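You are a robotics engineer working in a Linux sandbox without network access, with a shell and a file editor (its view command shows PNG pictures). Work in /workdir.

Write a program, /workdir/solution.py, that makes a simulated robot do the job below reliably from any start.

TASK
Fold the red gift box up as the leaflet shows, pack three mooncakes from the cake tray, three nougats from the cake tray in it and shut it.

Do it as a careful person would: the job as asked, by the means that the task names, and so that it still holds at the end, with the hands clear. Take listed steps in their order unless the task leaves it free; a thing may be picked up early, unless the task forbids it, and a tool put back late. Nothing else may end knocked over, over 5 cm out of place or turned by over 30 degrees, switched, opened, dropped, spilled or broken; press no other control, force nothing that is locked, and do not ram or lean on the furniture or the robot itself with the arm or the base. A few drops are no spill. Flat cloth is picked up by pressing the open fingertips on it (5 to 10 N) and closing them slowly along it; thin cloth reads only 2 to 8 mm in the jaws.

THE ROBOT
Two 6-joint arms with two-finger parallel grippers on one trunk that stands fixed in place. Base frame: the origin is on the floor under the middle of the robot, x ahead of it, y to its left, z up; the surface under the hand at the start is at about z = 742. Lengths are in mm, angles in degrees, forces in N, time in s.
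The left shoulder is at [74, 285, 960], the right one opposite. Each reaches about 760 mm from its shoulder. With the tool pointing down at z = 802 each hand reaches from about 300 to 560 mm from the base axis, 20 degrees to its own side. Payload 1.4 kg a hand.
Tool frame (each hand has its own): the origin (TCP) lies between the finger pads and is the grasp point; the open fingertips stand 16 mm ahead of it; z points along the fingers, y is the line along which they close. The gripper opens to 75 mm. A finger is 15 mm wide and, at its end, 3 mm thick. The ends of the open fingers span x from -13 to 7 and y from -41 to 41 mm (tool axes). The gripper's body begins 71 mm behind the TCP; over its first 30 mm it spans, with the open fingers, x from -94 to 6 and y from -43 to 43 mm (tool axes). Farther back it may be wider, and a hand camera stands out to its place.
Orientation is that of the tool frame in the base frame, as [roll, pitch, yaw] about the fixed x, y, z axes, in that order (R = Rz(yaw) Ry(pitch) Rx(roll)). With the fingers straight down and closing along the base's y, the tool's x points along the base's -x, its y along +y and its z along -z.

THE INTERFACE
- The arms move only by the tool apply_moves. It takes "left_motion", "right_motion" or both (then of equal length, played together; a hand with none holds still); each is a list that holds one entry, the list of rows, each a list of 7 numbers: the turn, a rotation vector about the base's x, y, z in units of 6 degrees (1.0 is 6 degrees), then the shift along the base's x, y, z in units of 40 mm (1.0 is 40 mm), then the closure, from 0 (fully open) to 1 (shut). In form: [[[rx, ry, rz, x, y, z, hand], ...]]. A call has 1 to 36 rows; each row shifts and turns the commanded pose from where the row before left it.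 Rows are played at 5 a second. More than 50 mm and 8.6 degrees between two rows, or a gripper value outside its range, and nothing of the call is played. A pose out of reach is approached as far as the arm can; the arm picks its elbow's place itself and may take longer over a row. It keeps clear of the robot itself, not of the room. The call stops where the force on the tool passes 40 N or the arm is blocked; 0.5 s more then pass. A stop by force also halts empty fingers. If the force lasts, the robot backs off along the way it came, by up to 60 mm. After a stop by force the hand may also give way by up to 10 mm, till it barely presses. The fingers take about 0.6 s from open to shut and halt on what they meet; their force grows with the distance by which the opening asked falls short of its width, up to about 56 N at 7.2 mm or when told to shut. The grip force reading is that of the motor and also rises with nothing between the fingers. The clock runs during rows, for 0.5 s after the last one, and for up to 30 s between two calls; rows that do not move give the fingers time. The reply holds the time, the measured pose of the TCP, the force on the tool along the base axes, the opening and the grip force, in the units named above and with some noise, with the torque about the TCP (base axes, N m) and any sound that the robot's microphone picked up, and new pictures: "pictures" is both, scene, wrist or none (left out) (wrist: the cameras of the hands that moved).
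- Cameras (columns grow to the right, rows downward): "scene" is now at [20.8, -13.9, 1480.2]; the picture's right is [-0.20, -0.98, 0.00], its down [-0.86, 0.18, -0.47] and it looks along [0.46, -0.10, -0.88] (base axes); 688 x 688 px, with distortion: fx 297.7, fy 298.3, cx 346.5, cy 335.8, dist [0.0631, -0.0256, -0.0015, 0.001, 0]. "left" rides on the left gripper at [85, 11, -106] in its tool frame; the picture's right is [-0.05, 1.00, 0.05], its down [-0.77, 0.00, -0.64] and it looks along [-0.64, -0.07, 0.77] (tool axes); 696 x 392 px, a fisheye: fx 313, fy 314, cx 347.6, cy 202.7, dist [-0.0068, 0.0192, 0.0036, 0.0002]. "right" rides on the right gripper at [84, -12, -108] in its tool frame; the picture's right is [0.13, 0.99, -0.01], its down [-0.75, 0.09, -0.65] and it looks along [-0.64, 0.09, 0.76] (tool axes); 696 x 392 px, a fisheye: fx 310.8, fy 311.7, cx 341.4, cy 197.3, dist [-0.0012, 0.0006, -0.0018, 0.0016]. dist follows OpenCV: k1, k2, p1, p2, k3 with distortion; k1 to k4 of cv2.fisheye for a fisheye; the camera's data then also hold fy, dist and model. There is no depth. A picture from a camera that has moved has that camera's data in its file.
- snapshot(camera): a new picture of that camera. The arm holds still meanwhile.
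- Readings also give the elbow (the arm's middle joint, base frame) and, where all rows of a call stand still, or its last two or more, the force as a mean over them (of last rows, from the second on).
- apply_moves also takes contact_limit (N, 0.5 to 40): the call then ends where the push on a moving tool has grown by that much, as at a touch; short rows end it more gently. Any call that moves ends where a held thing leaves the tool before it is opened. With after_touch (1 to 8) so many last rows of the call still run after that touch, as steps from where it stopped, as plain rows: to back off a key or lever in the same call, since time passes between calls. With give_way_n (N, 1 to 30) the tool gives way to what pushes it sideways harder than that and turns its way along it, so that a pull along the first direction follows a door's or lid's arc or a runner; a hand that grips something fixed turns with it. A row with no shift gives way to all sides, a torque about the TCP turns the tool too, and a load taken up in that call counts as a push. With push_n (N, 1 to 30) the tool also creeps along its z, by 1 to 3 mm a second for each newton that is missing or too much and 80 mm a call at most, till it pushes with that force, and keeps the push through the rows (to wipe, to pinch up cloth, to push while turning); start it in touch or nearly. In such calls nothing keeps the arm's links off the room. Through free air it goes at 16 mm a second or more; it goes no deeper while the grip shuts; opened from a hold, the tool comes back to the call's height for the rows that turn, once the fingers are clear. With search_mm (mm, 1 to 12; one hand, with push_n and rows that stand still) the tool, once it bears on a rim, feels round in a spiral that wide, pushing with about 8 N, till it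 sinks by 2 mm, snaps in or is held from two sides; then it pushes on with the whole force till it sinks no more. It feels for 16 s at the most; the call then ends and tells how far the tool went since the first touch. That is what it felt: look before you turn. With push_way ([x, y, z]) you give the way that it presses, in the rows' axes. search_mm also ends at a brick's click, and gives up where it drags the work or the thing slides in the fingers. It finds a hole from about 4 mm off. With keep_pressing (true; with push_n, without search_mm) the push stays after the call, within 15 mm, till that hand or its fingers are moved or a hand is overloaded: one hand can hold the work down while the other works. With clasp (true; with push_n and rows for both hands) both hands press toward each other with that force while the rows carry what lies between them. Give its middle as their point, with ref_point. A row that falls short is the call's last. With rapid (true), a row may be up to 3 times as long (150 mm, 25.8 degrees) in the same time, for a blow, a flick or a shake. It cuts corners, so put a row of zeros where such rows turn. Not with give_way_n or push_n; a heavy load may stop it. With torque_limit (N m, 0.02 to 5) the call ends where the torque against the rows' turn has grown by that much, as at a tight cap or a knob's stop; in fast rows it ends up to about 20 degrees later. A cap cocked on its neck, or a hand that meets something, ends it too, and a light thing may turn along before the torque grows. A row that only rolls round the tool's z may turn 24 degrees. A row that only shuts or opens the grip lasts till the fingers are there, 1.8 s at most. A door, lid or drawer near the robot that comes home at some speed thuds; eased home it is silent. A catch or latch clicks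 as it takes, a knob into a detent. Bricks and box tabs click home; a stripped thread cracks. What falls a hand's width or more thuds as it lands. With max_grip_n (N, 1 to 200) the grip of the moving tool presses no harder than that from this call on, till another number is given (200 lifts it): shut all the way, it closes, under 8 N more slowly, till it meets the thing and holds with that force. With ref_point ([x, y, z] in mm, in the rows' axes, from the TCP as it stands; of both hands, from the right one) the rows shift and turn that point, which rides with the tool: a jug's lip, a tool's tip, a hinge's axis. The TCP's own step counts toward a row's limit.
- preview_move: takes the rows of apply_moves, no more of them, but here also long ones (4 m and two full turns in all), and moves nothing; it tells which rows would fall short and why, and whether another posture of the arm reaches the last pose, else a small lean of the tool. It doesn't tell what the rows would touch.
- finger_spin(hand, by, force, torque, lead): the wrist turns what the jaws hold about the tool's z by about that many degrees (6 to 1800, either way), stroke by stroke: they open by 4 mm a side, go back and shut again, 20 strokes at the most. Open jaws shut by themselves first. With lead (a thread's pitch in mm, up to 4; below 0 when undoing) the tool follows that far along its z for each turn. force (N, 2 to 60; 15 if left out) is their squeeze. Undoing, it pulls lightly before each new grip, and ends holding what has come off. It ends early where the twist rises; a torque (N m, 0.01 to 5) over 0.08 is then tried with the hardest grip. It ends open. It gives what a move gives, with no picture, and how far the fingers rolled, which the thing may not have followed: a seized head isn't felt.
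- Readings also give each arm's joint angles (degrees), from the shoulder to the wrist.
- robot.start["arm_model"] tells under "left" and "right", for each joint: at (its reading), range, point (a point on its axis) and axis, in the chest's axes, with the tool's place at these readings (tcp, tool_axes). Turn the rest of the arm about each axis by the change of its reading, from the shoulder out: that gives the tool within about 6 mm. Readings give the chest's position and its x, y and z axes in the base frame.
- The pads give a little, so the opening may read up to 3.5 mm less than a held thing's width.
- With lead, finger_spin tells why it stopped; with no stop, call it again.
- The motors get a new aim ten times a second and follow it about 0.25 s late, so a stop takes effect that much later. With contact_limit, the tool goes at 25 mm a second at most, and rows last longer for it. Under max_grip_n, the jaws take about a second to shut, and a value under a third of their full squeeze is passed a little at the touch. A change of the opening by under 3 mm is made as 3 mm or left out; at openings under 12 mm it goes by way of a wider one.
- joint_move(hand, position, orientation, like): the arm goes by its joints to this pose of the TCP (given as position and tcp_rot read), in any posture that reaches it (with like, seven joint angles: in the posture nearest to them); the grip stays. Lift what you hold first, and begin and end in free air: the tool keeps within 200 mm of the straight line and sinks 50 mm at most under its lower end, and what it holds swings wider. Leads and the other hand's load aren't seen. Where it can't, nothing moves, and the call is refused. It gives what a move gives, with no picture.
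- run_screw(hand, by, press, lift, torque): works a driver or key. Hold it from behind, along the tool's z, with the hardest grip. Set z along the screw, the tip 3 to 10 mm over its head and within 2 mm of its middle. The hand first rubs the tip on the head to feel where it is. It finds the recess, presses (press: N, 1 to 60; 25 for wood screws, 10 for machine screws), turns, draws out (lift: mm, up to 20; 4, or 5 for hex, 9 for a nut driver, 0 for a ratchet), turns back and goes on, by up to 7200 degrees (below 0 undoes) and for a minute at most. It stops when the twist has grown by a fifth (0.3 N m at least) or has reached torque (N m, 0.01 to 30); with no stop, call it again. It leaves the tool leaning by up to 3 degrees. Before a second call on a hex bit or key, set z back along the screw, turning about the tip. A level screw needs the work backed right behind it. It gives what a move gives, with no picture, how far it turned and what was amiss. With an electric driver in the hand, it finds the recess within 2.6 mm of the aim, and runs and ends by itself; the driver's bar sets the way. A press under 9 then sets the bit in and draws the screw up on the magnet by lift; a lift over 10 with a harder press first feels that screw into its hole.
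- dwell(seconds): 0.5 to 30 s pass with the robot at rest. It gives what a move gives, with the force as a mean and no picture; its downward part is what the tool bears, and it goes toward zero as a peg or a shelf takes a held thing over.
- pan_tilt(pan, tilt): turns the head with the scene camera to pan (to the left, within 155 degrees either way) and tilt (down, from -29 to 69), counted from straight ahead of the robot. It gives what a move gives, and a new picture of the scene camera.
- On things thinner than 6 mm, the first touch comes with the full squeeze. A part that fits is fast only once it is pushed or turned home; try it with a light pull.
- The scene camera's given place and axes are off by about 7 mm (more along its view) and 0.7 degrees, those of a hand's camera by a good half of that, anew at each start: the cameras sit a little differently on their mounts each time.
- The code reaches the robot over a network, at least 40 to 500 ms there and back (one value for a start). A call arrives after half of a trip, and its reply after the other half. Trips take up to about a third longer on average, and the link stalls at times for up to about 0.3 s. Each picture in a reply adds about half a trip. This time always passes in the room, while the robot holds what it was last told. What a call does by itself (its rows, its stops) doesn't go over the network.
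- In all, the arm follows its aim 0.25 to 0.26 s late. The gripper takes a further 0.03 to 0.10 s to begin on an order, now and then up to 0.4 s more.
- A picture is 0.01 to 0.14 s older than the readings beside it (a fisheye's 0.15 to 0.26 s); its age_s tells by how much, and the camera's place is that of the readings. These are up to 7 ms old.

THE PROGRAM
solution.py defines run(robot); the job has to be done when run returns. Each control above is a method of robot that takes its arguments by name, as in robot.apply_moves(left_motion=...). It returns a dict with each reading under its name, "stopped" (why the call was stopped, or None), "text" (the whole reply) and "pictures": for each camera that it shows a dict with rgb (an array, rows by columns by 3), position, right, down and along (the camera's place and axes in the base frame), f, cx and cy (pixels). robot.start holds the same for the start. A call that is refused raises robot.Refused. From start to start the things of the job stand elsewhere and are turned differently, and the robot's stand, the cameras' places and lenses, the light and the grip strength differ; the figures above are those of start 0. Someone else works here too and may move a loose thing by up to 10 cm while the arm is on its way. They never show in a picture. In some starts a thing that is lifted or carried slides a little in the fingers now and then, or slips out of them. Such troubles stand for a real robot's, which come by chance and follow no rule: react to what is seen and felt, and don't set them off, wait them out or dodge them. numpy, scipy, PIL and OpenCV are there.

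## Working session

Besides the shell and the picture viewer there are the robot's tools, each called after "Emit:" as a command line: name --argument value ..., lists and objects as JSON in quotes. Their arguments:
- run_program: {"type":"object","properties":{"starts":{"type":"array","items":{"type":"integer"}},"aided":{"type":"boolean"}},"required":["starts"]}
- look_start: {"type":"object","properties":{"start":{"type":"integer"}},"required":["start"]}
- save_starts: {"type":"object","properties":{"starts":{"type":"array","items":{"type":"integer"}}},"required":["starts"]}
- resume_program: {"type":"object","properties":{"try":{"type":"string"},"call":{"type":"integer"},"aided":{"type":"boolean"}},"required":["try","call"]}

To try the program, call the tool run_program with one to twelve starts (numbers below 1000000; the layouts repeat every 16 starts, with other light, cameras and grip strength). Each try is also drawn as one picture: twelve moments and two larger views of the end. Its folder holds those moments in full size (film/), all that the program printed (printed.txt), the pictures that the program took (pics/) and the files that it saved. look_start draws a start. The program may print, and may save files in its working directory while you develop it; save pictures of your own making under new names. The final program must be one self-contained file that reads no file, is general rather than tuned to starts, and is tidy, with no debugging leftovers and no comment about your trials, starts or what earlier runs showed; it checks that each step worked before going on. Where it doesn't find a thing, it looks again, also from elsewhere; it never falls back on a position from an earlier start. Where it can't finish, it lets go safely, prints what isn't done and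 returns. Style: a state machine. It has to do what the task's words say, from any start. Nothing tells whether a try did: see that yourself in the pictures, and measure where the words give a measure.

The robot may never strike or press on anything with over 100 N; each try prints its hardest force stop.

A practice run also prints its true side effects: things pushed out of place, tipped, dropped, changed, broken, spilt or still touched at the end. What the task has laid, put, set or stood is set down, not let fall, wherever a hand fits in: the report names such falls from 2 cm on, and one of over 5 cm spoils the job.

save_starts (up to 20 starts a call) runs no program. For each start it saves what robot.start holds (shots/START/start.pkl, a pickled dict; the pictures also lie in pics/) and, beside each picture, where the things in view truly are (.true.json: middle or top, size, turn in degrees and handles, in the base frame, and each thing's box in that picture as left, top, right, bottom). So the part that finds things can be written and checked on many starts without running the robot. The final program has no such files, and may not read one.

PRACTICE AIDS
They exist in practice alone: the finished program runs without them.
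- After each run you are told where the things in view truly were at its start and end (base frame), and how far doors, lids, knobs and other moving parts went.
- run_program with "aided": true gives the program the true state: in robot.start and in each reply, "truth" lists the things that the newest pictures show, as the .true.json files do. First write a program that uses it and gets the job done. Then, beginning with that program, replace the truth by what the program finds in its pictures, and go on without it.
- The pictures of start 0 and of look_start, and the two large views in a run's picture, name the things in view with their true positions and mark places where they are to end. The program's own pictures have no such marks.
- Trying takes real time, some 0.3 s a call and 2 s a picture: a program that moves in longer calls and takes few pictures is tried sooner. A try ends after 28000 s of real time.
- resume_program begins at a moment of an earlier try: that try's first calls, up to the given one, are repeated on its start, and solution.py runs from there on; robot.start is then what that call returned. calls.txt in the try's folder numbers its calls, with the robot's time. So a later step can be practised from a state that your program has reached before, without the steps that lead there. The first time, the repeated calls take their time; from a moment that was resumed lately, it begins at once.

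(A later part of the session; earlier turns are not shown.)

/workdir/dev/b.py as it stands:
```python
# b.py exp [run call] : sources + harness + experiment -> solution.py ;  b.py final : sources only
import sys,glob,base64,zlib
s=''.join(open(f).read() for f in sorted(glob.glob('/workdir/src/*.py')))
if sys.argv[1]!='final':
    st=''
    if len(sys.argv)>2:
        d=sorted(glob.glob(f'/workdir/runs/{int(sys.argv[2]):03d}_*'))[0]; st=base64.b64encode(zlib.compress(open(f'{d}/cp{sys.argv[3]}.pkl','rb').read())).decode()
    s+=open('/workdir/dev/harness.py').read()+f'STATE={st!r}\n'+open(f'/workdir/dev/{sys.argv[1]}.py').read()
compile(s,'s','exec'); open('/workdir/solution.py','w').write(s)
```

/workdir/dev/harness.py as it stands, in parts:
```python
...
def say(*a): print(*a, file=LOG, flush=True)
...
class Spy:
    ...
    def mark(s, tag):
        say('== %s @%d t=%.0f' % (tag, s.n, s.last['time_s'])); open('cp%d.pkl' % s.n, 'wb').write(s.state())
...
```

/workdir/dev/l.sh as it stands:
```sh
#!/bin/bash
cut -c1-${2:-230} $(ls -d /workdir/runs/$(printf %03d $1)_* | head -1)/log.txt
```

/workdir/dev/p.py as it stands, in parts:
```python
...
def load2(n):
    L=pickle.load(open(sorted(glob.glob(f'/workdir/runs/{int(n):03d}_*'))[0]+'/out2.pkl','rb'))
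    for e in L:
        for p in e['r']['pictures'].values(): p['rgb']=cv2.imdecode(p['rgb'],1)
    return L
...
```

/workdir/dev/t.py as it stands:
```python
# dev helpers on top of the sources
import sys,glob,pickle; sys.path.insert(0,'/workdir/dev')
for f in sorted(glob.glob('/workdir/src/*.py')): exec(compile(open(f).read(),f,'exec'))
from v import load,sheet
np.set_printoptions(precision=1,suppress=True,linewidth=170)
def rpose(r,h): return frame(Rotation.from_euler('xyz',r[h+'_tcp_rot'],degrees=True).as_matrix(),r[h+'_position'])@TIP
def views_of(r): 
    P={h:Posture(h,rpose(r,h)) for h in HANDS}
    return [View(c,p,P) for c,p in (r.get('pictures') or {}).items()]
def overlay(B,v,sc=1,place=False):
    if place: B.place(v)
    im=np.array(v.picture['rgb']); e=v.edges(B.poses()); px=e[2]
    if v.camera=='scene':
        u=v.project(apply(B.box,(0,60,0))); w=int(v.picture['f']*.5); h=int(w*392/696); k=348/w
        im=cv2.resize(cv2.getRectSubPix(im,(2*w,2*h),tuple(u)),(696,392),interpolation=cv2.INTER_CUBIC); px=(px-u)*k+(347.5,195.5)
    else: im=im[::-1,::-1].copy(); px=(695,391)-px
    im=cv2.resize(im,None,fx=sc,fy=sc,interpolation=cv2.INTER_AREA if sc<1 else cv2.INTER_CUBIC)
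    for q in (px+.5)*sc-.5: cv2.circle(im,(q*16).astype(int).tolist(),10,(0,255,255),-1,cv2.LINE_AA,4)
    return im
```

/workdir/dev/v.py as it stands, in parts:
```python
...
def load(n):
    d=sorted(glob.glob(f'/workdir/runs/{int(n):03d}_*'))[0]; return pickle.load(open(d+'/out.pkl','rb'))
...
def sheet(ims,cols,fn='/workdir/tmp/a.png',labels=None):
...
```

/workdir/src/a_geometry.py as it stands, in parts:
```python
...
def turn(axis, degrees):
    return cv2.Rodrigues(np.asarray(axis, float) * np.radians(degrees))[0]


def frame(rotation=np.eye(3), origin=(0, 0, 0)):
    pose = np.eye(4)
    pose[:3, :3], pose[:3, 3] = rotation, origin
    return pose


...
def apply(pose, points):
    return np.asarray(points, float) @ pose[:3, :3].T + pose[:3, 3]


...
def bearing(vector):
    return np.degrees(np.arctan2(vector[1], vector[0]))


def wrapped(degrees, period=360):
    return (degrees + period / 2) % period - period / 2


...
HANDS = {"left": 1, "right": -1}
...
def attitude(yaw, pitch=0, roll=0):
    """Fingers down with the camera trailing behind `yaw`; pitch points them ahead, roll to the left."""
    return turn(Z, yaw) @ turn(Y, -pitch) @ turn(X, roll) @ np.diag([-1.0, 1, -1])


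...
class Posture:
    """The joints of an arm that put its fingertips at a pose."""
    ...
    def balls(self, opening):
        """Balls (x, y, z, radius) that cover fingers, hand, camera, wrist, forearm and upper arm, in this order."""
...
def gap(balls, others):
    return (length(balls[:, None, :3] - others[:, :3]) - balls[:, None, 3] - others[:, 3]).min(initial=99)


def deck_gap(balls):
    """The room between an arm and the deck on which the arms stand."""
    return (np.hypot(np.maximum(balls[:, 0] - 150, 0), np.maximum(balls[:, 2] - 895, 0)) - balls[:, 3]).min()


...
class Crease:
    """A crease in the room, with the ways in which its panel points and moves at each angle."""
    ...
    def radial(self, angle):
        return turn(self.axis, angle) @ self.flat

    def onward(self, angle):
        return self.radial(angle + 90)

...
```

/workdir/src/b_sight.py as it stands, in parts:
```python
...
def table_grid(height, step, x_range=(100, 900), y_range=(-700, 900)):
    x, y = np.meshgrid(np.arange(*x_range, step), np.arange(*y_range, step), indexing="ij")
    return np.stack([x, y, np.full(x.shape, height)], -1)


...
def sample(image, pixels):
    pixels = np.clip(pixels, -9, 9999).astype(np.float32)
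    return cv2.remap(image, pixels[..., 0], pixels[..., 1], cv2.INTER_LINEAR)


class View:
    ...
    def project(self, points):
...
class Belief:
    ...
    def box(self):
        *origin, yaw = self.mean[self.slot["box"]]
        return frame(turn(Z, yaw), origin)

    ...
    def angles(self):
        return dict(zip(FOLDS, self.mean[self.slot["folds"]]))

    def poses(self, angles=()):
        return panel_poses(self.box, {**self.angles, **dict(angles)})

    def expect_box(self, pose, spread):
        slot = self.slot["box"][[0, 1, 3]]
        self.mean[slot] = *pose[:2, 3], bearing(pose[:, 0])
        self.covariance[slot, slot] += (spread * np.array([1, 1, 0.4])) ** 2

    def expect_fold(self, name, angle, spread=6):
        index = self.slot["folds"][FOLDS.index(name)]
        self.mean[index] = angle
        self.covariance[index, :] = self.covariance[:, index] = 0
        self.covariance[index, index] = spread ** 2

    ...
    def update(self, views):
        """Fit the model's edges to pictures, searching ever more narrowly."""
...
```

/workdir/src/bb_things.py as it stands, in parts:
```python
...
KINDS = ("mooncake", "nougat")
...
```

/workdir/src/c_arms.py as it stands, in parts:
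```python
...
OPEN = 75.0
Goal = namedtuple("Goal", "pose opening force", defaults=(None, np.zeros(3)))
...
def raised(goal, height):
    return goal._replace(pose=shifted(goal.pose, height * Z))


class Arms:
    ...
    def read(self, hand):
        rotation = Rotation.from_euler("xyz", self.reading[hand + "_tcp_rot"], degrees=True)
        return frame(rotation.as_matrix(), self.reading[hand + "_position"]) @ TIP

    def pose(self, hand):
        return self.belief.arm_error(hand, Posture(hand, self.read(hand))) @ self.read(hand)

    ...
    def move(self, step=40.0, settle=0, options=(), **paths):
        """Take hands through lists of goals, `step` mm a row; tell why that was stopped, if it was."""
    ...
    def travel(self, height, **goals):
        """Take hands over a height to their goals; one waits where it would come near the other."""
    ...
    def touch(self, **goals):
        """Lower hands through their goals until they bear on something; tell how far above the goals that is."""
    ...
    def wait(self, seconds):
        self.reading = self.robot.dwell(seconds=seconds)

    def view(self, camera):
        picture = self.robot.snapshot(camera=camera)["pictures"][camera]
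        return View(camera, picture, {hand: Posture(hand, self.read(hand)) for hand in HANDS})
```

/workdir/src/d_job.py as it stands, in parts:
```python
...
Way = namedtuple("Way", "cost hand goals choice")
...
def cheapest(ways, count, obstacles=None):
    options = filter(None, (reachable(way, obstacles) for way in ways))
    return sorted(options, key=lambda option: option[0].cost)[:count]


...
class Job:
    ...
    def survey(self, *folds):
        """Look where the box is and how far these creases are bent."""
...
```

```bash
cd /workdir && dev/l.sh 79 200 | head -60; python - <<'E'
import json,glob
t=json.load(open(glob.glob('/workdir/shots/0/pics/*scene.true.json')[0]))
t=t if isinstance(t,list) else t.get('things',t)
for x in t[:40]: print(str(x)[:260])
E
```

```text
left (0, -90) 0.0 ((-80, -84, 54.6), Stance(spin=-95, lean=24, toward=0)) 17.931581656189863
#445 l[0.8 207.1 193.2] F(-0 -0 2) w0 r[-81.2 -86.0 71.2] F(-0 0 2) w0 rlw=100
#446 r[-80.8 -85.4 58.7] F(-1 -1 2) w0
#447 r[-80.7 -86.2 56.7] F(-2 -1 9) w0
#448 l[-1.6 184.6 141.5] F(1 0 2) w0 r[-83.2 -89.2 54.1] F(-0 1 17) w0
#449 l[-2.6 173.1 145.1] F(-1 1 -1) w0 r[-83.7 -88.4 53.9] F(-2 -2 16) w0
#450 l[-1.2 99.1 169.4] F(6 0 1) w0 r[-84.1 -87.6 53.7] F(-3 -3 21) w0 lid=32
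#451 l[-1.9 49.9 167.9] F(-3 1 -1) w0 r[-84.4 -87.3 53.8] F(-1 -4 19) w0 lid=38
#452 l[-0.9 9.8 156.3] F(-6 2 -1) w0 r[-84.3 -87.4 54.0] F(0 -2 17) w0 lid=40
#453 l[-0.3 -10.7 140.8] F(-0 1 1) w0 r[-83.9 -87.8 54.1] F(1 0 16) w0 lid=49
#454 l[0.1 -26.9 124.6] F(-5 3 -0) w0 r[-83.5 -88.0 54.0] F(-0 -0 16) w0 rgb=(414, 17, 744, -11, 0) lid=59
#455 l[0.8 -41.3 103.7] F(-3 4 0) w0 r[-83.6 -88.0 53.8] F(-0 -1 19) w0 lid=70
#456 rs=89
#457 bw=90 lbe=90
== 70 @457 t=934
#458 l[1.2 -50.6 81.3] F(-6 4 1) w0 r[-83.6 -88.1 53.7] F(-1 -2 18) w0 rgb=(415, 17, 744, -11, 0) lid=80 llw=100
#459 l[2.1 -55.7 67.9] F(-4 3 1) w0 r[-83.4 -88.3 53.7] F(-0 -1 18) w0 lf=102 lid=86
#460 l[1.5 -57.7 58.3] F(0 3 3) w0 r[-83.3 -88.5 53.7] F(-3 -2 21) w0 lid=90
#461 l[2.0 -56.9 54.7] F(6 -3 1) w0 r[-83.3 -88.5 53.7] F(-2 -2 22) w0 lid=91 rs=90
#463 l[2.6 -55.7 52.2] F(4 -2 2) w0 r[-83.9 -88.2 54.0] F(-2 -0 18) w0 lid=92 ls=90
#465 l[3.5 -53.8 51.3] F(4 -3 5) w0 r[-83.8 -88.1 54.0] F(-1 -2 18) w0
#467 l[3.3 -53.3 50.1] F(-3 1 8) w0 r[-83.8 -88.1 53.8] F(-1 -2 18) w0 lf=103
#470 lfe=90
== pressed @471 t=948
#472 l[0.1 -58.0 75.7] F(-0 -1 -1) w0 r[-83.1 -88.8 53.5] F(-1 -0 19) w0 lf=102 lid=86
#475 bw=88
== end @476 t=954
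{'name': 'red gift box', 'centre': [425.0, 126.0, 744.0], 'size': [203.0, 173.0, 3.0], 'yaw': -20.0, 'tilt': 0, 'foot_top_z': [742.0, 745.0], 'box': [223, 313, 300, 389]}
{'name': 'mooncake', 'centre': [471.0, -344.0, 756.0], 'size': [44.0, 44.0, 19.0], 'yaw': 10.0, 'tilt': 0, 'foot_top_z': [747.0, 766.0], 'box': [417, 294, 440, 314]}
{'name': 'red gift box inside', 'top': [425.0, 128.0, 745.0], 'size': [176.0, 136.0], 'yaw': -20.0}
{'name': 'mooncake', 'centre': [358.0, -272.0, 756.0], 'size': [44.0, 44.0, 19.0], 'yaw': 133.0, 'tilt': 0, 'foot_top_z': [747.0, 766.0], 'box': [405, 331, 428, 354]}
{'name': 'mooncake', 'centre': [450.0, -170.0, 756.0], 'size': [44.0, 44.0, 19.0], 'yaw': 145.0, 'tilt': 0, 'foot_top_z': [747.0, 766.0], 'box': [361, 310, 381, 330]}
{'name': 'nougat', 'centre': [388.0, -363.0, 756.0], 'size': [44.0, 44.0, 19.0], 'yaw': 123.0, 'tilt': 0, 'foot_top_z': [747.0, 766.0], 'box': [432, 316, 456, 338]}
{'name': 'nougat', 'centre': [361.0, -186.0, 756.0], 'size': [44.0, 44.0, 19.0], 'yaw': -17.0, 'tilt': 0, 'foot_top_z': [747.0, 766.0], 'box': [376, 338, 394, 356]}
{'name': 'nougat', 'centre': [459.0, -262.0, 756.0], 'size': [44.0, 44.0, 19.0], 'yaw': 31.0, 'tilt': 0, 'foot_top_z': [747.0, 766.0], 'box': [390, 302, 413, 323]}
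{'name': 'red gift box left front ear', 'centre': [265.0, 66.0, 744.0], 'handles': [[267.0, 41.0, 744.0]], 'moves': 'turns', 'axis': [-0.94, 0.35, 0.0], 'pivot': [275.0, 93.0, 744.0], 'now': -0.0, 'shut_open': [90.0, 0.0], 'box': [282, 393, 311, 412]}
{'name': 'cake tray', 'centre': [414.0, -260.0, 749.0], 'size': [203.0, 254.0, 13.0], 'yaw': -167.0, 'tilt': 0, 'foot_top_z': [742.0, 755.0], 'box': [351, 286, 463, 374]}
{'name': 'red gift box wall top', 'centre': [375.0, -8.0, 744.0], 'moves': 'turns', 'axis': [-0.94, 0.35, 0.0], 'pivot': [376.0, -5.0, 744.0], 'now': -0.0, 'shut_open': [90.0, 0.0], 'box': [310, 344, 322, 392]}
{'name': 'red gift box inner wall', 'centre': [364.0, -35.0, 744.0], 'handles': [[358.0, -52.0, 744.0]], 'moves': 'turns', 'axis': [-0.94, 0.35, 0.0], 'pivot': [373.0, -11.0, 744.0], 'now': -0.0, 'shut_open': [90.0, 0.0], 'box': [313, 326, 345, 394]}
{'name': 'red gift box front wall', 'centre': [385.0, 20.0, 744.0], 'moves': 'turns', 'axis': [-0.94, 0.35, 0.0], 'pivot': [394.0, 45.0, 744.0], 'now': -0.0, 'shut_open': [90.0, 0.0], 'box': [296, 322, 321, 393]}
{'name': 'red gift box left side', 'centre': [305.0, 171.0, 744.0], 'moves': 'turns', 'axis': [0.35, 0.94, 0.0], 'pivot': [330.0, 162.0, 744.0], 'now': 0.0, 'shut_open': [90.0, 0.0], 'box': [216, 380, 286, 411]}
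{'name': 'red gift box right front ear', 'centre': [505.0, -24.0, 744.0], 'handles': [[493.0, -44.0, 744.0]], 'moves': 'turns', 'axis': [-0.94, 0.35, 0.0], 'pivot': [516.0, 3.0, 744.0], 'now': 0.0, 'shut_open': [90.0, 0.0]}
{'name': 'red gift box left back ear', 'centre': [344.0, 276.0, 744.0], 'handles': [[362.0, 294.0, 744.0]], 'moves': 'turns', 'axis': [0.94, -0.35, 0.0], 'pivot': [333.0, 249.0, 744.0], 'now': 0.0, 'shut_open': [90.0, 0.0], 'box': [195, 377, 223, 399]}
```

```bash
cd /workdir && cat > dev/e3.py <<'E'
def on_lid(crease, along, spin, wall, lid, overlap, room=0, down=0):
    angle = wall + lid
    end = crease.middle + along*crease.axis + 53.3 * crease.radial(wall) + 163 * crease.radial(angle)
    slope = max(angle, 64)
    point = end - overlap * crease.radial(slope) - (4.5 + room) * crease.onward(slope)
    R = turn(crease.axis, -np.interp(angle,(70,180),(40,28))) @ attitude(bearing(crease.flat)+spin, np.interp(angle,(70,180),(18,0)))
    return Goal(frame(R, point), 0, (room == 0) * (1.5*crease.onward(angle) + np.interp(angle,(60,70,120,140),(0,.4,.4,0)) * crease.radial(angle)) - down*Z)
def at_front(box,x,spin,pitch,y,z,load=0): return Goal(box@frame(turn(X,26)@attitude(spin,pitch),(x,y,z)),0,-load*Z)
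def main(j):
    A=j.arms; B=j.belief
    w0,l0=B.angles['back wall'],B.angles['lid']
    S=[(w0,l0,40),(55,8,42),(72,12,42),(88,14,40),(90,28,36),(90,42,34),(90,56,33),(90,64,32),(90,70,31),(90,76,30),(90,81,29),(90,86,28),(90,90,27)]
    crease=Crease(B.poses(),'back wall'); ways=[]; holds=[]
    for spin,al in product((-90,90),(-25,0,25)):
        ways.append(Way(.1*abs(al),'left',[on_lid(crease,al,spin,*S[0][:2],0,12)]+[on_lid(crease,al,spin,*s) for s in S[::-2]],(al,spin)))
    for x,spin,p in product((-40,0,40),(0,180),(-12,0,12)):
        g=lambda *a:at_front(B.box,x,spin,p,*a)
        holds.append(Way(.1*abs(x)+.8*abs(p),'right',[g(-81,55.5,12),g(-81,60),g(-70,58),g(-72,49),g(-78,60),g(-100,100)],(x,spin,p)))
    c,w,h=min(((w.cost+h.cost+max(45-gap(a,b),0),w,h) for w,a in cheapest(ways,99) for h,b in cheapest(holds,99)),key=lambda t:t[0])
    say(c,w.choice,h.choice)
    f=lambda *a: on_lid(crease,*w.choice,*a)
    A.travel(j.headroom,left=raised(w.goals[0],15),right=raised(h.goals[1],12))
    B.expect_box(B.box,2); B.update([A.view('right')])
    hold=raised(h.goals[0],A.touch(right=h.goals[0])['right']); A.move(5,right=[hold])
    A.view('right')
    A.move(15,left=[w.goals[0],f(*S[0],8)])
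    for s in S[:7]:
        g=f(*s); A.move(15,left=[g],right=[hold._replace(force=hold.force-g.force*(.55,.55,0))])
    A.wait(4); A.view('scene'); A.view('right'); SPY.mark('56')
    p=A.pose('right')
    A.move(6,1,right=[Goal(p)]+h.goals[1:4]); A.view('right')
    for s in S[7:11]: A.move(8,left=[f(*s)]); A.view('right')
    A.view('scene'); SPY.mark('80')
    A.move(10,right=h.goals[4:])
    for s in S[11:]: A.move(8,left=[f(*s)])
    for d in (2,5,10):
        A.move(left=[f(*s,0,d)]); A.wait(1)
    A.view('scene'); A.view('left'); A.view('right')
    SPY.mark('pressed')
    A.move(10,left=[f(*s,1),f(*s,30)]); A.wait(3)
    A.view('scene'); A.view('left'); A.view('right')
E
python dev/b.py e3 86 532 && python dev/fake.py
```

```text
cpu 0.5963692665100098
31.721356109794996 (-25, -90) (0, 0, 0)
== 56 @549 t=0
== 80 @560 t=0
== pressed @572 t=0
== end @577 t=0
```

Emit:
resume_program --try "086_start0" --call 532 --aided true

```text
start 0: the program ran to its end; ended at 1107 s after 46 calls; force stops 0; side effects: mooncake was let fall 4 cm into its place; picture: runs/087_start0/film.png
truly, at the start (base frame, mm): red gift box middle [425.0, 126.0, 744.0], turned -20.0 degrees; mooncake middle [471.0, -344.0, 756.0], turned 10.0 degrees; red gift box inside top [425.0, 128.0, 745.0], turned -20.0 degrees; mooncake middle [358.0, -272.0, 756.0], turned 133.0 degrees; mooncake middle [450.0, -170.0, 756.0], turned 145.0 degrees; nougat middle [388.0, -363.0, 756.0], turned 123.0 degrees; nougat middle [361.0, -186.0, 756.0], turned -17.0 degrees; nougat middle [459.0, -262.0, 756.0], turned 31.0 degrees; red gift box left front ear middle [265.0, 66.0, 744.0], turned to -0.0 degrees (shut 90.0, open 0.0); cake tray middle [414.0, -260.0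, 749.0], turned -167.0 degrees; red gift box wall top middle [375.0, -8.0, 744.0], turned to -0.0 degrees (shut 90.0, open 0.0); red gift box inner wall middle [364.0, -35.0, 744.0], turned to -0.0 degrees (shut 90.0, open 0.0); red gift box front wall middle [385.0, 20.0, 744.0], turned to -0.0 degrees (shut 90.0, open 0.0); red gift box left side middle [305.0, 171.0, 744.0], turned to 0.0 degrees (shut 90.0, open 0.0); red gift box right front ear middle [505.0, -24.0, 744.0], turned to 0.0 degrees (shut 90.0, open 0.0); red gift box left back ear middle [344.0, 276.0, 744.0], turned to 0.0 degrees (shut 90.0, open 0.0)
truly, at the end (base frame, mm): red gift box middle [406.0, 12.0, 744.0], turned -9.0 degrees; mooncake middle [468.0, -350.0, 756.0], turned 12.0 degrees; red gift box lid flap middle [394.0, -61.0, 808.0], turned to 92.6 degrees (shut 90.0, open 0.0); red gift box lid middle [407.0, 21.0, 813.0], turned to 81.6 degrees (shut 90.0, open 0.0); red gift box wall top middle [393.0, -71.0, 797.0], turned to 83.0 degrees (shut 90.0, open 0.0); red gift box inner wall middle [393.0, -67.0, 772.0], turned to 96.2 degrees (shut 90.0, open 0.0); red gift box front wall middle [392.0, -74.0, 770.0], turned to 89.5 degrees (shut 90.0, open 0.0); red gift box left lid wing middle [314.0, 28.0, 794.0], turned to 101.4 degrees (shut 90.0, open 0.0); red gift box left front ear middle [321.0, -60.0, 771.0], turned to 89.6 degrees (shut 90.0, open 0.0); red gift box left side middle [305.0, 27.0, 770.0], turned to 89.4 degrees (shut 90.0, open 0.0); red gift box back wall middle [419.0, 99.0, 770.0], turned to 86.7 degrees (shut 90.0, open 0.0); red gift box left back ear middle [347.0, 105.0, 771.0], turned to 89.4 degrees (shut 90.0, open 0.0); cake tray middle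 [412.0, -260.0, 749.0], turned -168.0 degrees; red gift box leaflet middle [740.0, 113.0, 875.0], turned -101.0 degrees
truly, parts that move: red gift box left front ear turns from 90 (shut) to 0 (open) degrees: -0 at the start, -0 to 90.2 on the way, 89.6 at the end; red gift box wall top turns from 90 (shut) to 0 (open) degrees: -0 at the start, -0 to 83.1 on the way, 83 at the end; red gift box inner wall turns from 90 (shut) to 0 (open) degrees: -0 at the start, -0 to 96.2 on the way, 96.2 at the end; red gift box front wall turns from 90 (shut) to 0 (open) degrees: -0 at the start, -0 to 90.1 on the way, 89.5 at the end; red gift box left side turns from 90 (shut) to 0 (open) degrees: 0 at the start, 0 to 89.4 on the way, 89.4 at the end; red gift box right front ear turns from 90 (shut) to 0 (open) degrees: 0 at the start, 0 to 0 on the way, 0 at the end; red gift box left back ear turns from 90 (shut) to 0 (open) degrees: 0 at the start, 0 to 97 on the way, 89.4 at the end; red gift box left lid wing turns from 90 (shut) to 0 (open) degrees: 100.7 at the start, 100.5 to 116.4 on the way, 101.4 at the end
```

```bash
cd /workdir && dev/l.sh 87 200; python dev/p.py 87 540-578 -s 0.5
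```

```text
31.721356109794996 (-25, -90) (0, 0, 0)
#533 l[-25.6 297.7 105.8] F(-0 -0 2) w0 r[-0.5 -86.7 71.9] F(0 0 2) w0 rs=89
#534 lfe=90
   fit r0.98 [407.8  13.6 744.7 -11.3] fw=89 wt=89(83) iw=90(96) bw=27 lf=85 ls=89 lfe=90 lbe=84 llw=100 rs=89 rfe=90 rbe=96 rlw=100
#535 r[0.0 -82.7 58.6] F(-0 -1 2) w0
#536 r[0.2 -85.7 55.0] F(-3 -1 2) w0
#537 r[-0.3 -85.1 54.3] F(-5 -4 6) w0
#538 r[-0.7 -86.8 52.2] F(1 -1 16) w0
#540 l[-25.3 275.4 55.9] F(0 1 2) w0
#541 l[-27.4 263.3 61.2] F(3 2 -1) w0 r[-0.8 -86.5 52.2] F(-2 -4 14) w0
#542 l[-26.0 173.3 150.5] F(5 2 -0) w0 r[-0.6 -86.2 52.2] F(-3 -2 16) w0 lid=5 rlw=100
#543 l[-27.6 117.2 170.7] F(0 2 -4) w0 r[-0.8 -86.2 52.1] F(-2 -3 16) w0 lid=7
#544 l[-26.1 65.2 177.3] F(-1 1 0) w0 r[-0.8 -86.2 52.1] F(-2 -2 16) w0 lid=11
#545 l[-25.3 31.9 166.7] F(-1 3 0) w0 r[-0.8 -86.3 52.3] F(-0 -3 15) w0 lid=27
#546 l[-25.0 5.9 150.9] F(-2 3 2) w0 r[-0.7 -86.3 52.1] F(-2 -3 17) w0 lid=41
#547 l[-24.6 -16.6 127.9] F(-5 2 1) w0 r[-0.7 -86.5 52.1] F(1 -2 17) w0 lid=56
== 56 @550 t=1077
#551 r[0.5 -70.6 49.0] F(0 0 1) w0 lf=87
#553 l[-24.9 -26.1 114.6] F(0 1 3) w0 lf=94 lid=63
#555 l[-25.1 -33.2 102.1] F(-6 6 3) w0 lf=100 lid=69
#556 lf=101
#557 l[-24.6 -39.3 88.4] F(-3 2 2) w0 rgb=(410, 24, 744, -10, 0) lf=108 lid=76 llw=100
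#559 l[-25.0 -41.4 81.1] F(-3 7 10) w0 lid=79 llw=101
#561 bw=91
== 80 @561 t=1087
#562 r[1.5 -99.1 98.2] F(1 0 -1) w0 rgb=(410, 23, 744, -10, 0) lf=97 llw=102
#563 l[-25.7 -53.6 79.2] F(0 4 14) w0 rgb=(407, 11, 744, -8, 0)
#564 l[-27.1 -59.0 77.5] F(1 5 20) w0 rgb=(405, 6, 744, -9, 0) llw=103
#565 l[-26.8 -59.0 76.9] F(-0 8 23) w0 llw=104
#567 l[-26.9 -58.7 75.1] F(0 6 24) w0 lid=80 llw=107
#568 llw=109
#569 l[-28.2 -57.7 70.9] F(2 3 26) w0 lid=81 llw=111
#571 lid=82 lf=96 llw=115
#572 llw=116 lbe=97
== pressed @573 t=1099
#574 l[-26.8 -50.6 85.6] F(-2 2 -1) w0 rgb=(406, 12, 744, -9, 0) lf=93 llw=101 bw=87 lbe=89
== end @578 t=1106
```

View /workdir/tmp/a.png

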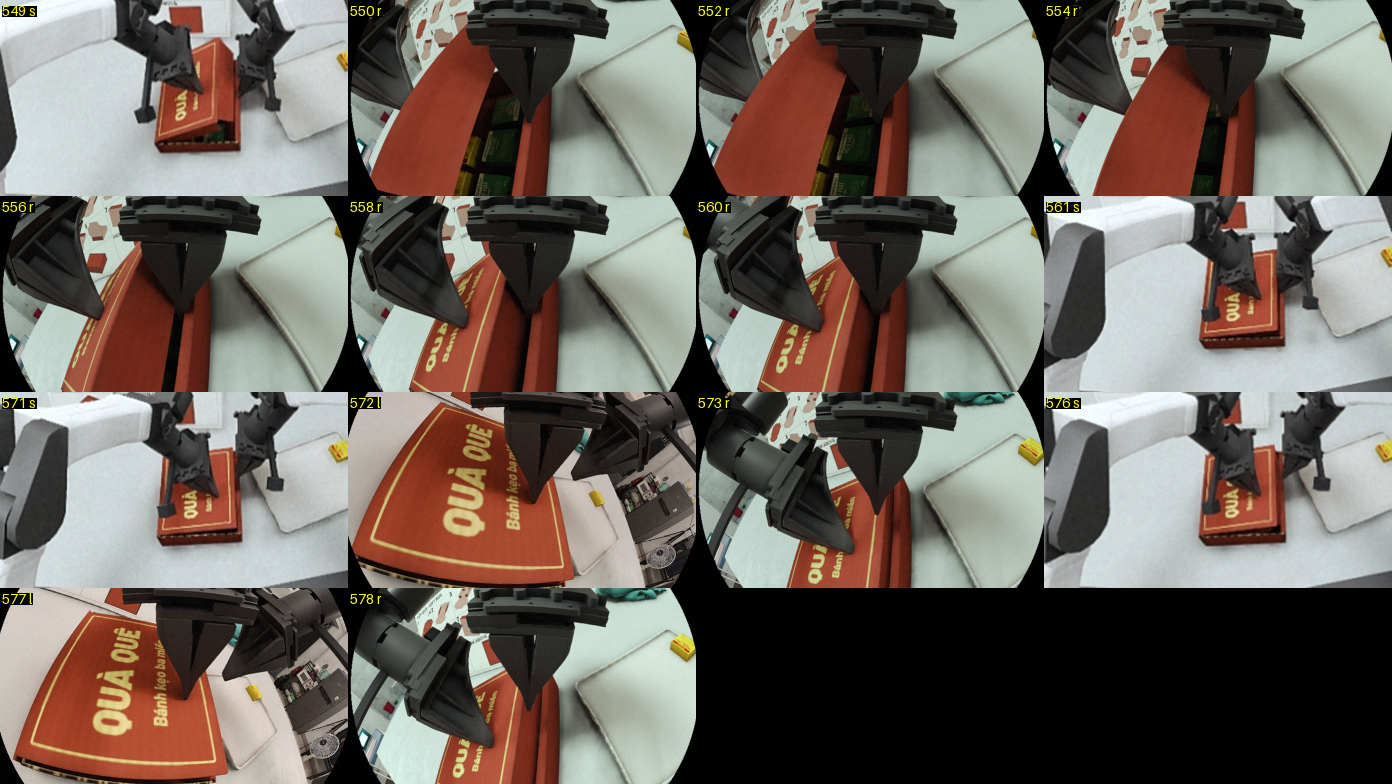

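```bash
cd /workdir && cat > tmp/q.py <<'E'
import sys; sys.argv=sys.argv[:1]
exec(open('/workdir/dev/p.py').read())
L=load2(86)
for e in L[-4:]:
    T=e['r'].get('truth') or []
    b=e['T']['red gift box']; box=frame(turn(Z,b['yaw']),b['centre'])
    print(e['n'],b['centre'],b['yaw'])
    for t in T:
        if t['name'] in KINDS: print('  ',t['name'],apply(np.linalg.inv(box),t['centre']),wrapped(t['yaw']-b['yaw'],90),t['size'],t['tilt'])
E
python tmp/q.py; python dev/p.py 86 530-532 -s 0.7
```

```text
529 [411.0, 24.0, 744.0] -10.0
   mooncake [ 121.1 -358.4   12. ] 22.0 [44.0, 44.0, 19.0] 0
   mooncake [-9.7 37.9 11. ] -5.0 [44.0, 44.0, 19.0] 0
   mooncake [-65.5  37.2  11. ] -1.0 [44.0, 44.0, 19.0] 0
   nougat [ 50.6 -27.6  11. ] 1.0 [44.0, 44.0, 19.0] 0
   nougat [ -5.2 -28.3  11. ] 0.0 [44.0, 44.0, 19.0] 0
   nougat [-65.6 -30.9  11. ] -1.0 [44.0, 44.0, 19.0] 0
530 [411.0, 24.0, 744.0] -10.0
   mooncake [ 121.1 -358.4   12. ] 22.0 [44.0, 44.0, 19.0] 0
   mooncake [-9.7 37.9 11. ] -5.0 [44.0, 44.0, 19.0] 0
   mooncake [-65.5  37.2  11. ] -1.0 [44.0, 44.0, 19.0] 0
   nougat [ 50.6 -27.6  11. ] 1.0 [44.0, 44.0, 19.0] 0
   nougat [ -5.2 -28.3  11. ] 0.0 [44.0, 44.0, 19.0] 0
   nougat [-65.6 -30.9  11. ] -1.0 [44.0, 44.0, 19.0] 0
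531 [411.0, 24.0, 744.0] -10.0
   mooncake [ 121.1 -358.4   12. ] 22.0 [44.0, 44.0, 19.0] 0
   mooncake [-9.7 37.9 11. ] -5.0 [44.0, 44.0, 19.0] 0
   mooncake [-65.5  37.2  11. ] -1.0 [44.0, 44.0, 19.0] 0
   nougat [ 50.6 -27.6  11. ] 1.0 [44.0, 44.0, 19.0] 0
   nougat [ -5.2 -28.3  11. ] 0.0 [44.0, 44.0, 19.0] 0
   nougat [-65.6 -30.9  11. ] -1.0 [44.0, 44.0, 19.0] 0
532 [411.0, 24.0, 744.0] -10.0
   mooncake [ 121.1 -358.4   12. ] 22.0 [44.0, 44.0, 19.0] 0
   mooncake [-9.7 37.9 11. ] -5.0 [44.0, 44.0, 19.0] 0
   mooncake [-65.5  37.2  11. ] -1.0 [44.0, 44.0, 19.0] 0
   nougat [ 50.6 -27.6  11. ] 1.0 [44.0, 44.0, 19.0] 0
   nougat [ -5.2 -28.3  11. ] 0.0 [44.0, 44.0, 19.0] 0
   nougat [-65.6 -30.9  11. ] -1.0 [44.0, 44.0, 19.0] 0
```

View /workdir/tmp/a.png

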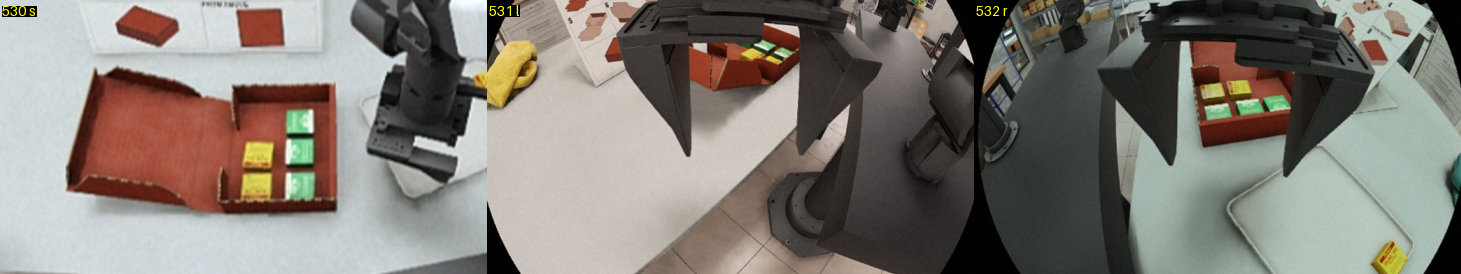

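```bash
cd /workdir
python dev/b.py e3 83 413 && python dev/fake.py
```

```text
cpu 0.5340650081634521
31.721356109794975 (25, -90) (0, 0, 0)
== 56 @430 t=0
== 80 @441 t=0
== pressed @453 t=0
== end @458 t=0
```

Emit:
resume_program --try "083_start0" --call 413 --aided true

```text
start 0: the program ran to its end; ended at 926 s after 46 calls; force stops 0; side effects: none; picture: runs/088_start0/film.png
truly, at the start (base frame, mm): red gift box middle [425.0, 126.0, 744.0], turned -20.0 degrees; mooncake middle [471.0, -344.0, 756.0], turned 10.0 degrees; red gift box inside top [425.0, 128.0, 745.0], turned -20.0 degrees; mooncake middle [358.0, -272.0, 756.0], turned 133.0 degrees; mooncake middle [450.0, -170.0, 756.0], turned 145.0 degrees; nougat middle [388.0, -363.0, 756.0], turned 123.0 degrees; nougat middle [361.0, -186.0, 756.0], turned -17.0 degrees; nougat middle [459.0, -262.0, 756.0], turned 31.0 degrees; red gift box left front ear middle [265.0, 66.0, 744.0], turned to -0.0 degrees (shut 90.0, open 0.0); cake tray middle [414.0, -260.0, 749.0], turned -167.0 degrees; red gift box wall top middle [375.0, -8.0, 744.0], turned to -0.0 degrees (shut 90.0, open 0.0); red gift box inner wall middle [364.0, -35.0, 744.0], turned to -0.0 degrees (shut 90.0, open 0.0); red gift box front wall middle [385.0, 20.0, 744.0], turned to -0.0 degrees (shut 90.0, open 0.0); red gift box left side middle [305.0, 171.0, 744.0], turned to 0.0 degrees (shut 90.0, open 0.0); red gift box right front ear middle [505.0, -24.0, 744.0], turned to 0.0 degrees (shut 90.0, open 0.0); red gift box left back ear middle [344.0, 276.0, 744.0], turned to 0.0 degrees (shut 90.0, open 0.0)
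truly, at the end (base frame, mm): red gift box middle [410.0, 14.0, 744.0], turned -11.0 degrees; mooncake middle [471.0, -344.0, 756.0], turned 10.0 degrees; mooncake middle [358.0, -272.0, 756.0], turned 133.0 degrees; mooncake middle [450.0, -170.0, 756.0], turned 145.0 degrees; nougat middle [388.0, -363.0, 756.0], turned 123.0 degrees; nougat middle [361.0, -186.0, 756.0], turned -17.0 degrees; nougat middle [459.0, -262.0, 756.0], turned 31.0 degrees; red gift box wall top middle [394.0, -68.0, 797.0], turned to 83.1 degrees (shut 90.0, open 0.0); red gift box lid middle [411.0, 22.0, 801.0], turned to 89.3 degrees (shut 90.0, open 0.0); red gift box lid flap middle [396.0, -60.0, 784.0], turned to 89.8 degrees (shut 90.0, open 0.0); red gift box inner wall middle [395.0, -64.0, 772.0], turned to 96.1 degrees (shut 90.0, open 0.0); red gift box front wall middle [394.0, -71.0, 770.0], turned to 89.5 degrees (shut 90.0, open 0.0); red gift box right side middle [510.0, -4.0, 770.0], turned to 89.7 degrees (shut 90.0, open 0.0); red gift box left front ear middle [323.0, -54.0, 771.0], turned to 89.6 degrees (shut 90.0, open 0.0); red gift box left lid wing middle [319.0, 34.0, 781.0], turned to 100.5 degrees (shut 90.0, open 0.0); red gift box back wall middle [426.0, 101.0, 770.0], turned to 87.5 degrees (shut 90.0, open 0.0)
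truly, parts that move: red gift box left front ear turns from 90 (shut) to 0 (open) degrees: -0 at the start, -0 to 89.9 on the way, 89.6 at the end; red gift box wall top turns from 90 (shut) to 0 (open) degrees: -0 at the start, -0 to 83.1 on the way, 83.1 at the end; red gift box inner wall turns from 90 (shut) to 0 (open) degrees: -0 at the start, -0 to 96.1 on the way, 96.1 at the end; red gift box front wall turns from 90 (shut) to 0 (open) degrees: -0 at the start, -0 to 89.9 on the way, 89.5 at the end; red gift box left side turns from 90 (shut) to 0 (open) degrees: 0 at the start, 0 to 89.5 on the way, 89.5 at the end; red gift box right front ear turns from 90 (shut) to 0 (open) degrees: 0 at the start, 0 to 0 on the way, 0 at the end; red gift box left back ear turns from 90 (shut) to 0 (open) degrees: 0 at the start, 0 to 0 on the way, 0 at the end; red gift box left lid wing turns from 90 (shut) to 0 (open) degrees: 100.7 at the start, 100.5 to 100.7 on the way, 100.5 at the end
```

```bash
cd /workdir && dev/l.sh 88 200
```

```text
31.721356109794975 (25, -90) (0, 0, 0)
#414 l[22.4 295.7 105.0] F(-0 -0 1) w0 r[2.7 -79.5 73.1] F(-1 -0 0) w0 rlw=100 rs=89
#415 lfe=90
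   fit r0.97 [407.4  13.8 743.5 -11. ] fw=89 wt=89(83) iw=90(96) bw=27 lf=85 ls=89 lfe=90 lbe=84 llw=100 rs=89 rfe=90 rbe=96 rlw=100
#416 r[0.4 -79.8 59.0] F(-1 -1 1) w0
#417 r[-1.1 -81.9 56.2] F(-5 -3 4) w0
#418 r[-1.0 -82.0 55.9] F(1 -1 6) w0
#419 r[-0.8 -85.1 53.9] F(3 1 12) w0
#421 l[24.3 274.9 55.9] F(1 0 2) w0
#422 l[23.2 262.6 61.2] F(5 2 -0) w0 r[0.1 -85.1 53.8] F(4 0 14) w0
#423 l[24.6 173.7 148.5] F(-1 -1 -2) w0 r[-0.7 -85.6 53.7] F(-2 1 13) w0 rgb=(411, 24, 745, -10, 1) lid=5
#424 l[24.8 117.4 169.2] F(1 0 -1) w0 r[-0.4 -85.9 53.6] F(1 0 16) w0 rgb=(411, 24, 746, -10, 1) lid=7
#425 l[25.8 65.5 176.4] F(-6 2 -2) w0 r[-0.6 -86.0 53.9] F(0 -1 13) w0 rgb=(411, 24, 746, -10, 2) lid=9
#426 l[25.8 30.5 168.5] F(-8 3 -1) w0 r[-0.8 -86.5 53.8] F(3 -1 16) w0 rgb=(411, 24, 748, -10, 3) lid=25
#427 l[25.2 6.0 151.7] F(-6 4 1) w0 r[-0.8 -86.9 53.5] F(1 -1 14) w0 lid=39
#428 l[25.3 -16.2 127.5] F(-7 3 1) w0 r[-1.1 -87.0 53.5] F(-2 -1 13) w0 lid=55
== 56 @431 t=897
#432 r[-1.6 -71.1 49.0] F(0 -0 2) w0 rgb=(411, 21, 744, -11, 0) lf=90 llw=100
#434 l[24.8 -27.6 114.6] F(4 0 3) w0 rgb=(410, 18, 744, -10, 0) lf=100 lid=62
#435 lf=101
#436 l[25.1 -33.6 102.9] F(-4 4 4) w0 rgb=(410, 17, 744, -10, 0) lf=106 lid=68
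#438 l[24.3 -39.4 88.8] F(-6 5 3) w0 rgb=(410, 16, 744, -10, 0) lf=113 lid=75
#440 l[25.0 -41.3 79.0] F(7 -0 3) w0 rgb=(410, 17, 744, -10, 0) lf=111 lid=80
== 80 @442 t=906
#443 r[-1.5 -99.2 98.6] F(-0 1 -1) w0 rgb=(410, 16, 744, -10, 0) lf=96
#444 l[25.1 -45.1 65.0] F(-8 5 2) w0 rgb=(410, 15, 744, -11, 0) lid=87 lf=93 bw=90
#445 l[24.9 -46.2 56.9] F(-7 5 1) w0 lid=90 lf=90 rbe=96
#446 l[25.2 -45.8 55.1] F(2 -1 2) w0 lid=92 lf=89
#448 l[25.4 -44.5 52.7] F(1 0 6) w0 lf=88
#450 l[25.4 -44.1 51.4] F(3 -1 11) w0
#452 rs=90
#454 ls=90
== pressed @454 t=919
#455 l[23.9 -50.3 84.7] F(-3 2 -2) w0 lid=89 lf=90 bw=88
#459 rgb=(410, 14, 744, -11, 0)
== end @459 t=926
```

```bash
cd /workdir && cat > dev/e1.py <<'E'
def main(j):
    A=j.arms; B=j.belief
    for n in ('back wall','lid'): B.expect_fold(n,89,3)
    j.survey()
    for k in range(4):
        A.wait(20); A.view('right'); A.view('left'); A.view('scene'); say({n:SPY.T[n]['now'] for n in ('back wall','lid','lid flap')})
E
python dev/b.py e1 88 459; python dev/p.py 88 452-459 -s 0.7; python - <<'E'
import sys; sys.argv=sys.argv[:1]
exec(open('/workdir/dev/p.py').read())
for e in load2(88)[-17:]: print(e['n'],e['r']['time_s'],{n:e['T'][n]['now'] for n in ('back wall','lid','lid flap')}, [l for l in e['r']['text'].split('\n') if 'heard' in l])
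E
```

```text
Traceback (most recent call last):
  File "<stdin>", line 3, in <module>
KeyError: 'back wall'
```

View /workdir/tmp/a.png

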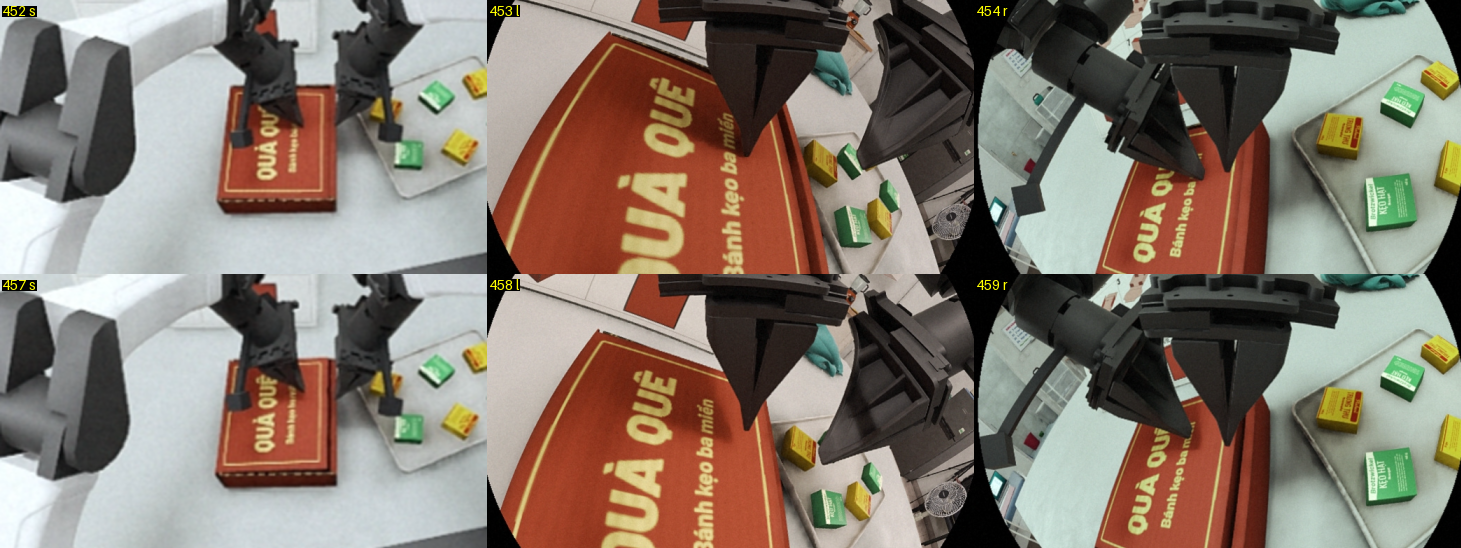

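Emit:
resume_program --try "088_start0" --call 459 --aided true

```text
start 0: the program ran to its end; ended at 954 s after 8 calls; force stops 0; side effects: none; picture: runs/089_start0/film.png
truly, at the start (base frame, mm): red gift box middle [425.0, 126.0, 744.0], turned -20.0 degrees; mooncake middle [471.0, -344.0, 756.0], turned 10.0 degrees; red gift box inside top [425.0, 128.0, 745.0], turned -20.0 degrees; mooncake middle [358.0, -272.0, 756.0], turned 133.0 degrees; mooncake middle [450.0, -170.0, 756.0], turned 145.0 degrees; nougat middle [388.0, -363.0, 756.0], turned 123.0 degrees; nougat middle [361.0, -186.0, 756.0], turned -17.0 degrees; nougat middle [459.0, -262.0, 756.0], turned 31.0 degrees; red gift box left front ear middle [265.0, 66.0, 744.0], turned to -0.0 degrees (shut 90.0, open 0.0); cake tray middle [414.0, -260.0, 749.0], turned -167.0 degrees; red gift box wall top middle [375.0, -8.0, 744.0], turned to -0.0 degrees (shut 90.0, open 0.0); red gift box inner wall middle [364.0, -35.0, 744.0], turned to -0.0 degrees (shut 90.0, open 0.0); red gift box front wall middle [385.0, 20.0, 744.0], turned to -0.0 degrees (shut 90.0, open 0.0); red gift box left side middle [305.0, 171.0, 744.0], turned to 0.0 degrees (shut 90.0, open 0.0); red gift box right front ear middle [505.0, -24.0, 744.0], turned to 0.0 degrees (shut 90.0, open 0.0); red gift box left back ear middle [344.0, 276.0, 744.0], turned to 0.0 degrees (shut 90.0, open 0.0)
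truly, at the end (base frame, mm): red gift box middle [410.0, 14.0, 744.0], turned -11.0 degrees; mooncake middle [471.0, -344.0, 756.0], turned 10.0 degrees; mooncake middle [358.0, -272.0, 756.0], turned 133.0 degrees; mooncake middle [450.0, -170.0, 756.0], turned 145.0 degrees; nougat middle [388.0, -363.0, 756.0], turned 123.0 degrees; nougat middle [361.0, -186.0, 756.0], turned -17.0 degrees; nougat middle [459.0, -262.0, 756.0], turned 31.0 degrees; red gift box wall top middle [394.0, -68.0, 797.0], turned to 83.1 degrees (shut 90.0, open 0.0); red gift box lid flap middle [396.0, -60.0, 784.0], turned to 89.8 degrees (shut 90.0, open 0.0); red gift box front wall middle [394.0, -71.0, 770.0], turned to 89.5 degrees (shut 90.0, open 0.0); red gift box inner wall middle [395.0, -64.0, 772.0], turned to 96.1 degrees (shut 90.0, open 0.0); cake tray middle [414.0, -260.0, 749.0], turned -167.0 degrees; red gift box left lid wing middle [319.0, 34.0, 781.0], turned to 100.5 degrees (shut 90.0, open 0.0); red gift box left side middle [310.0, 33.0, 770.0], turned to 89.5 degrees (shut 90.0, open 0.0); red gift box lid middle [411.0, 22.0, 801.0], turned to 89.3 degrees (shut 90.0, open 0.0); red gift box right side middle [510.0, -4.0, 770.0], turned to 89.7 degrees (shut 90.0, open 0.0)
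truly, parts that move: red gift box left front ear turns from 90 (shut) to 0 (open) degrees: -0 at the start, -0 to 89.6 on the way, 89.6 at the end; red gift box wall top turns from 90 (shut) to 0 (open) degrees: -0 at the start, -0 to 83.1 on the way, 83.1 at the end; red gift box inner wall turns from 90 (shut) to 0 (open) degrees: -0 at the start, -0 to 96.1 on the way, 96.1 at the end; red gift box front wall turns from 90 (shut) to 0 (open) degrees: -0 at the start, -0 to 89.9 on the way, 89.5 at the end; red gift box left side turns from 90 (shut) to 0 (open) degrees: 0 at the start, 0 to 89.5 on the way, 89.5 at the end; red gift box right front ear turns from 90 (shut) to 0 (open) degrees: 0 at the start, 0 to 0 on the way, 0 at the end; red gift box left back ear turns from 90 (shut) to 0 (open) degrees: 0 at the start, 0 to 0 on the way, 0 at the end; red gift box left lid wing turns from 90 (shut) to 0 (open) degrees: 100.7 at the start, 100.5 to 100.7 on the way, 100.5 at the end
```

```bash
cd /workdir && dev/l.sh 89 200
```

```text
#460 l[-215.3 382.6 167.1] F(2 0 1) w75 r[-95.2 -238.1 169.3] F(2 1 1) w75 llw=100 ls=90
   fit s0.99 l1.00 r0.95 [406.5   4.7 743.3 -11.9] fw=89 wt=89(83) iw=90(96) bw=88 lid=87 lf=85(90) ls=89 lfe=90 lbe=84 llw=100 rs=89 rfe=90 rbe=96 rlw=100
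KeyError: 'back wall'
run:1118 main:1131
== end @467 t=953
```

```bash
cd /workdir
cp dev/e3.py dev/shut_ok.py; cp -r src src_old
cat > solution.py <<'E'
E
cat > dev/e1.py <<'E'
def main(j):
    A=j.arms
    A.travel(960, left=Goal(frame(attitude(75, 15), (130, 620, 1000)), OPEN), right=Goal(frame(attitude(-75, 15), (130, -620, 1000)), OPEN))
    r=A.robot.pan_tilt(pan=0,tilt=62)
E
python dev/b.py e1; python - <<'E'
import sys; sys.argv=sys.argv[:1]
exec(open('/workdir/dev/p.py').read())
ims=[]
for k in range(16):
    r=pickle.load(open(f'/workdir/shots/{k}/start.pkl','rb')); v=[v for v in views_of(r) if v.camera=='scene'][0]
    g=table_grid(742,4,(100,1000),(-800,900)); ims.append(sample(v.rgb,v.project(g))[::-1,::-1].astype(np.uint8).copy())
sheet(ims,4,labels=[str(k) for k in range(16)])
for h,s in HANDS.items(): P=Posture(h,frame(attitude(75*s, 15), (130, 620*s, 1000))); print(P.angles,P.margin,deck_gap(P.balls(75)))
E
```

```text
[-77.7   7.9  87.2  69.9  89.3  -2.6] 18.075935647511486 97.16219488006936
[-77.7   7.9  87.2  69.9  89.3  -2.6] 18.075935647511514 97.16219488006936
```

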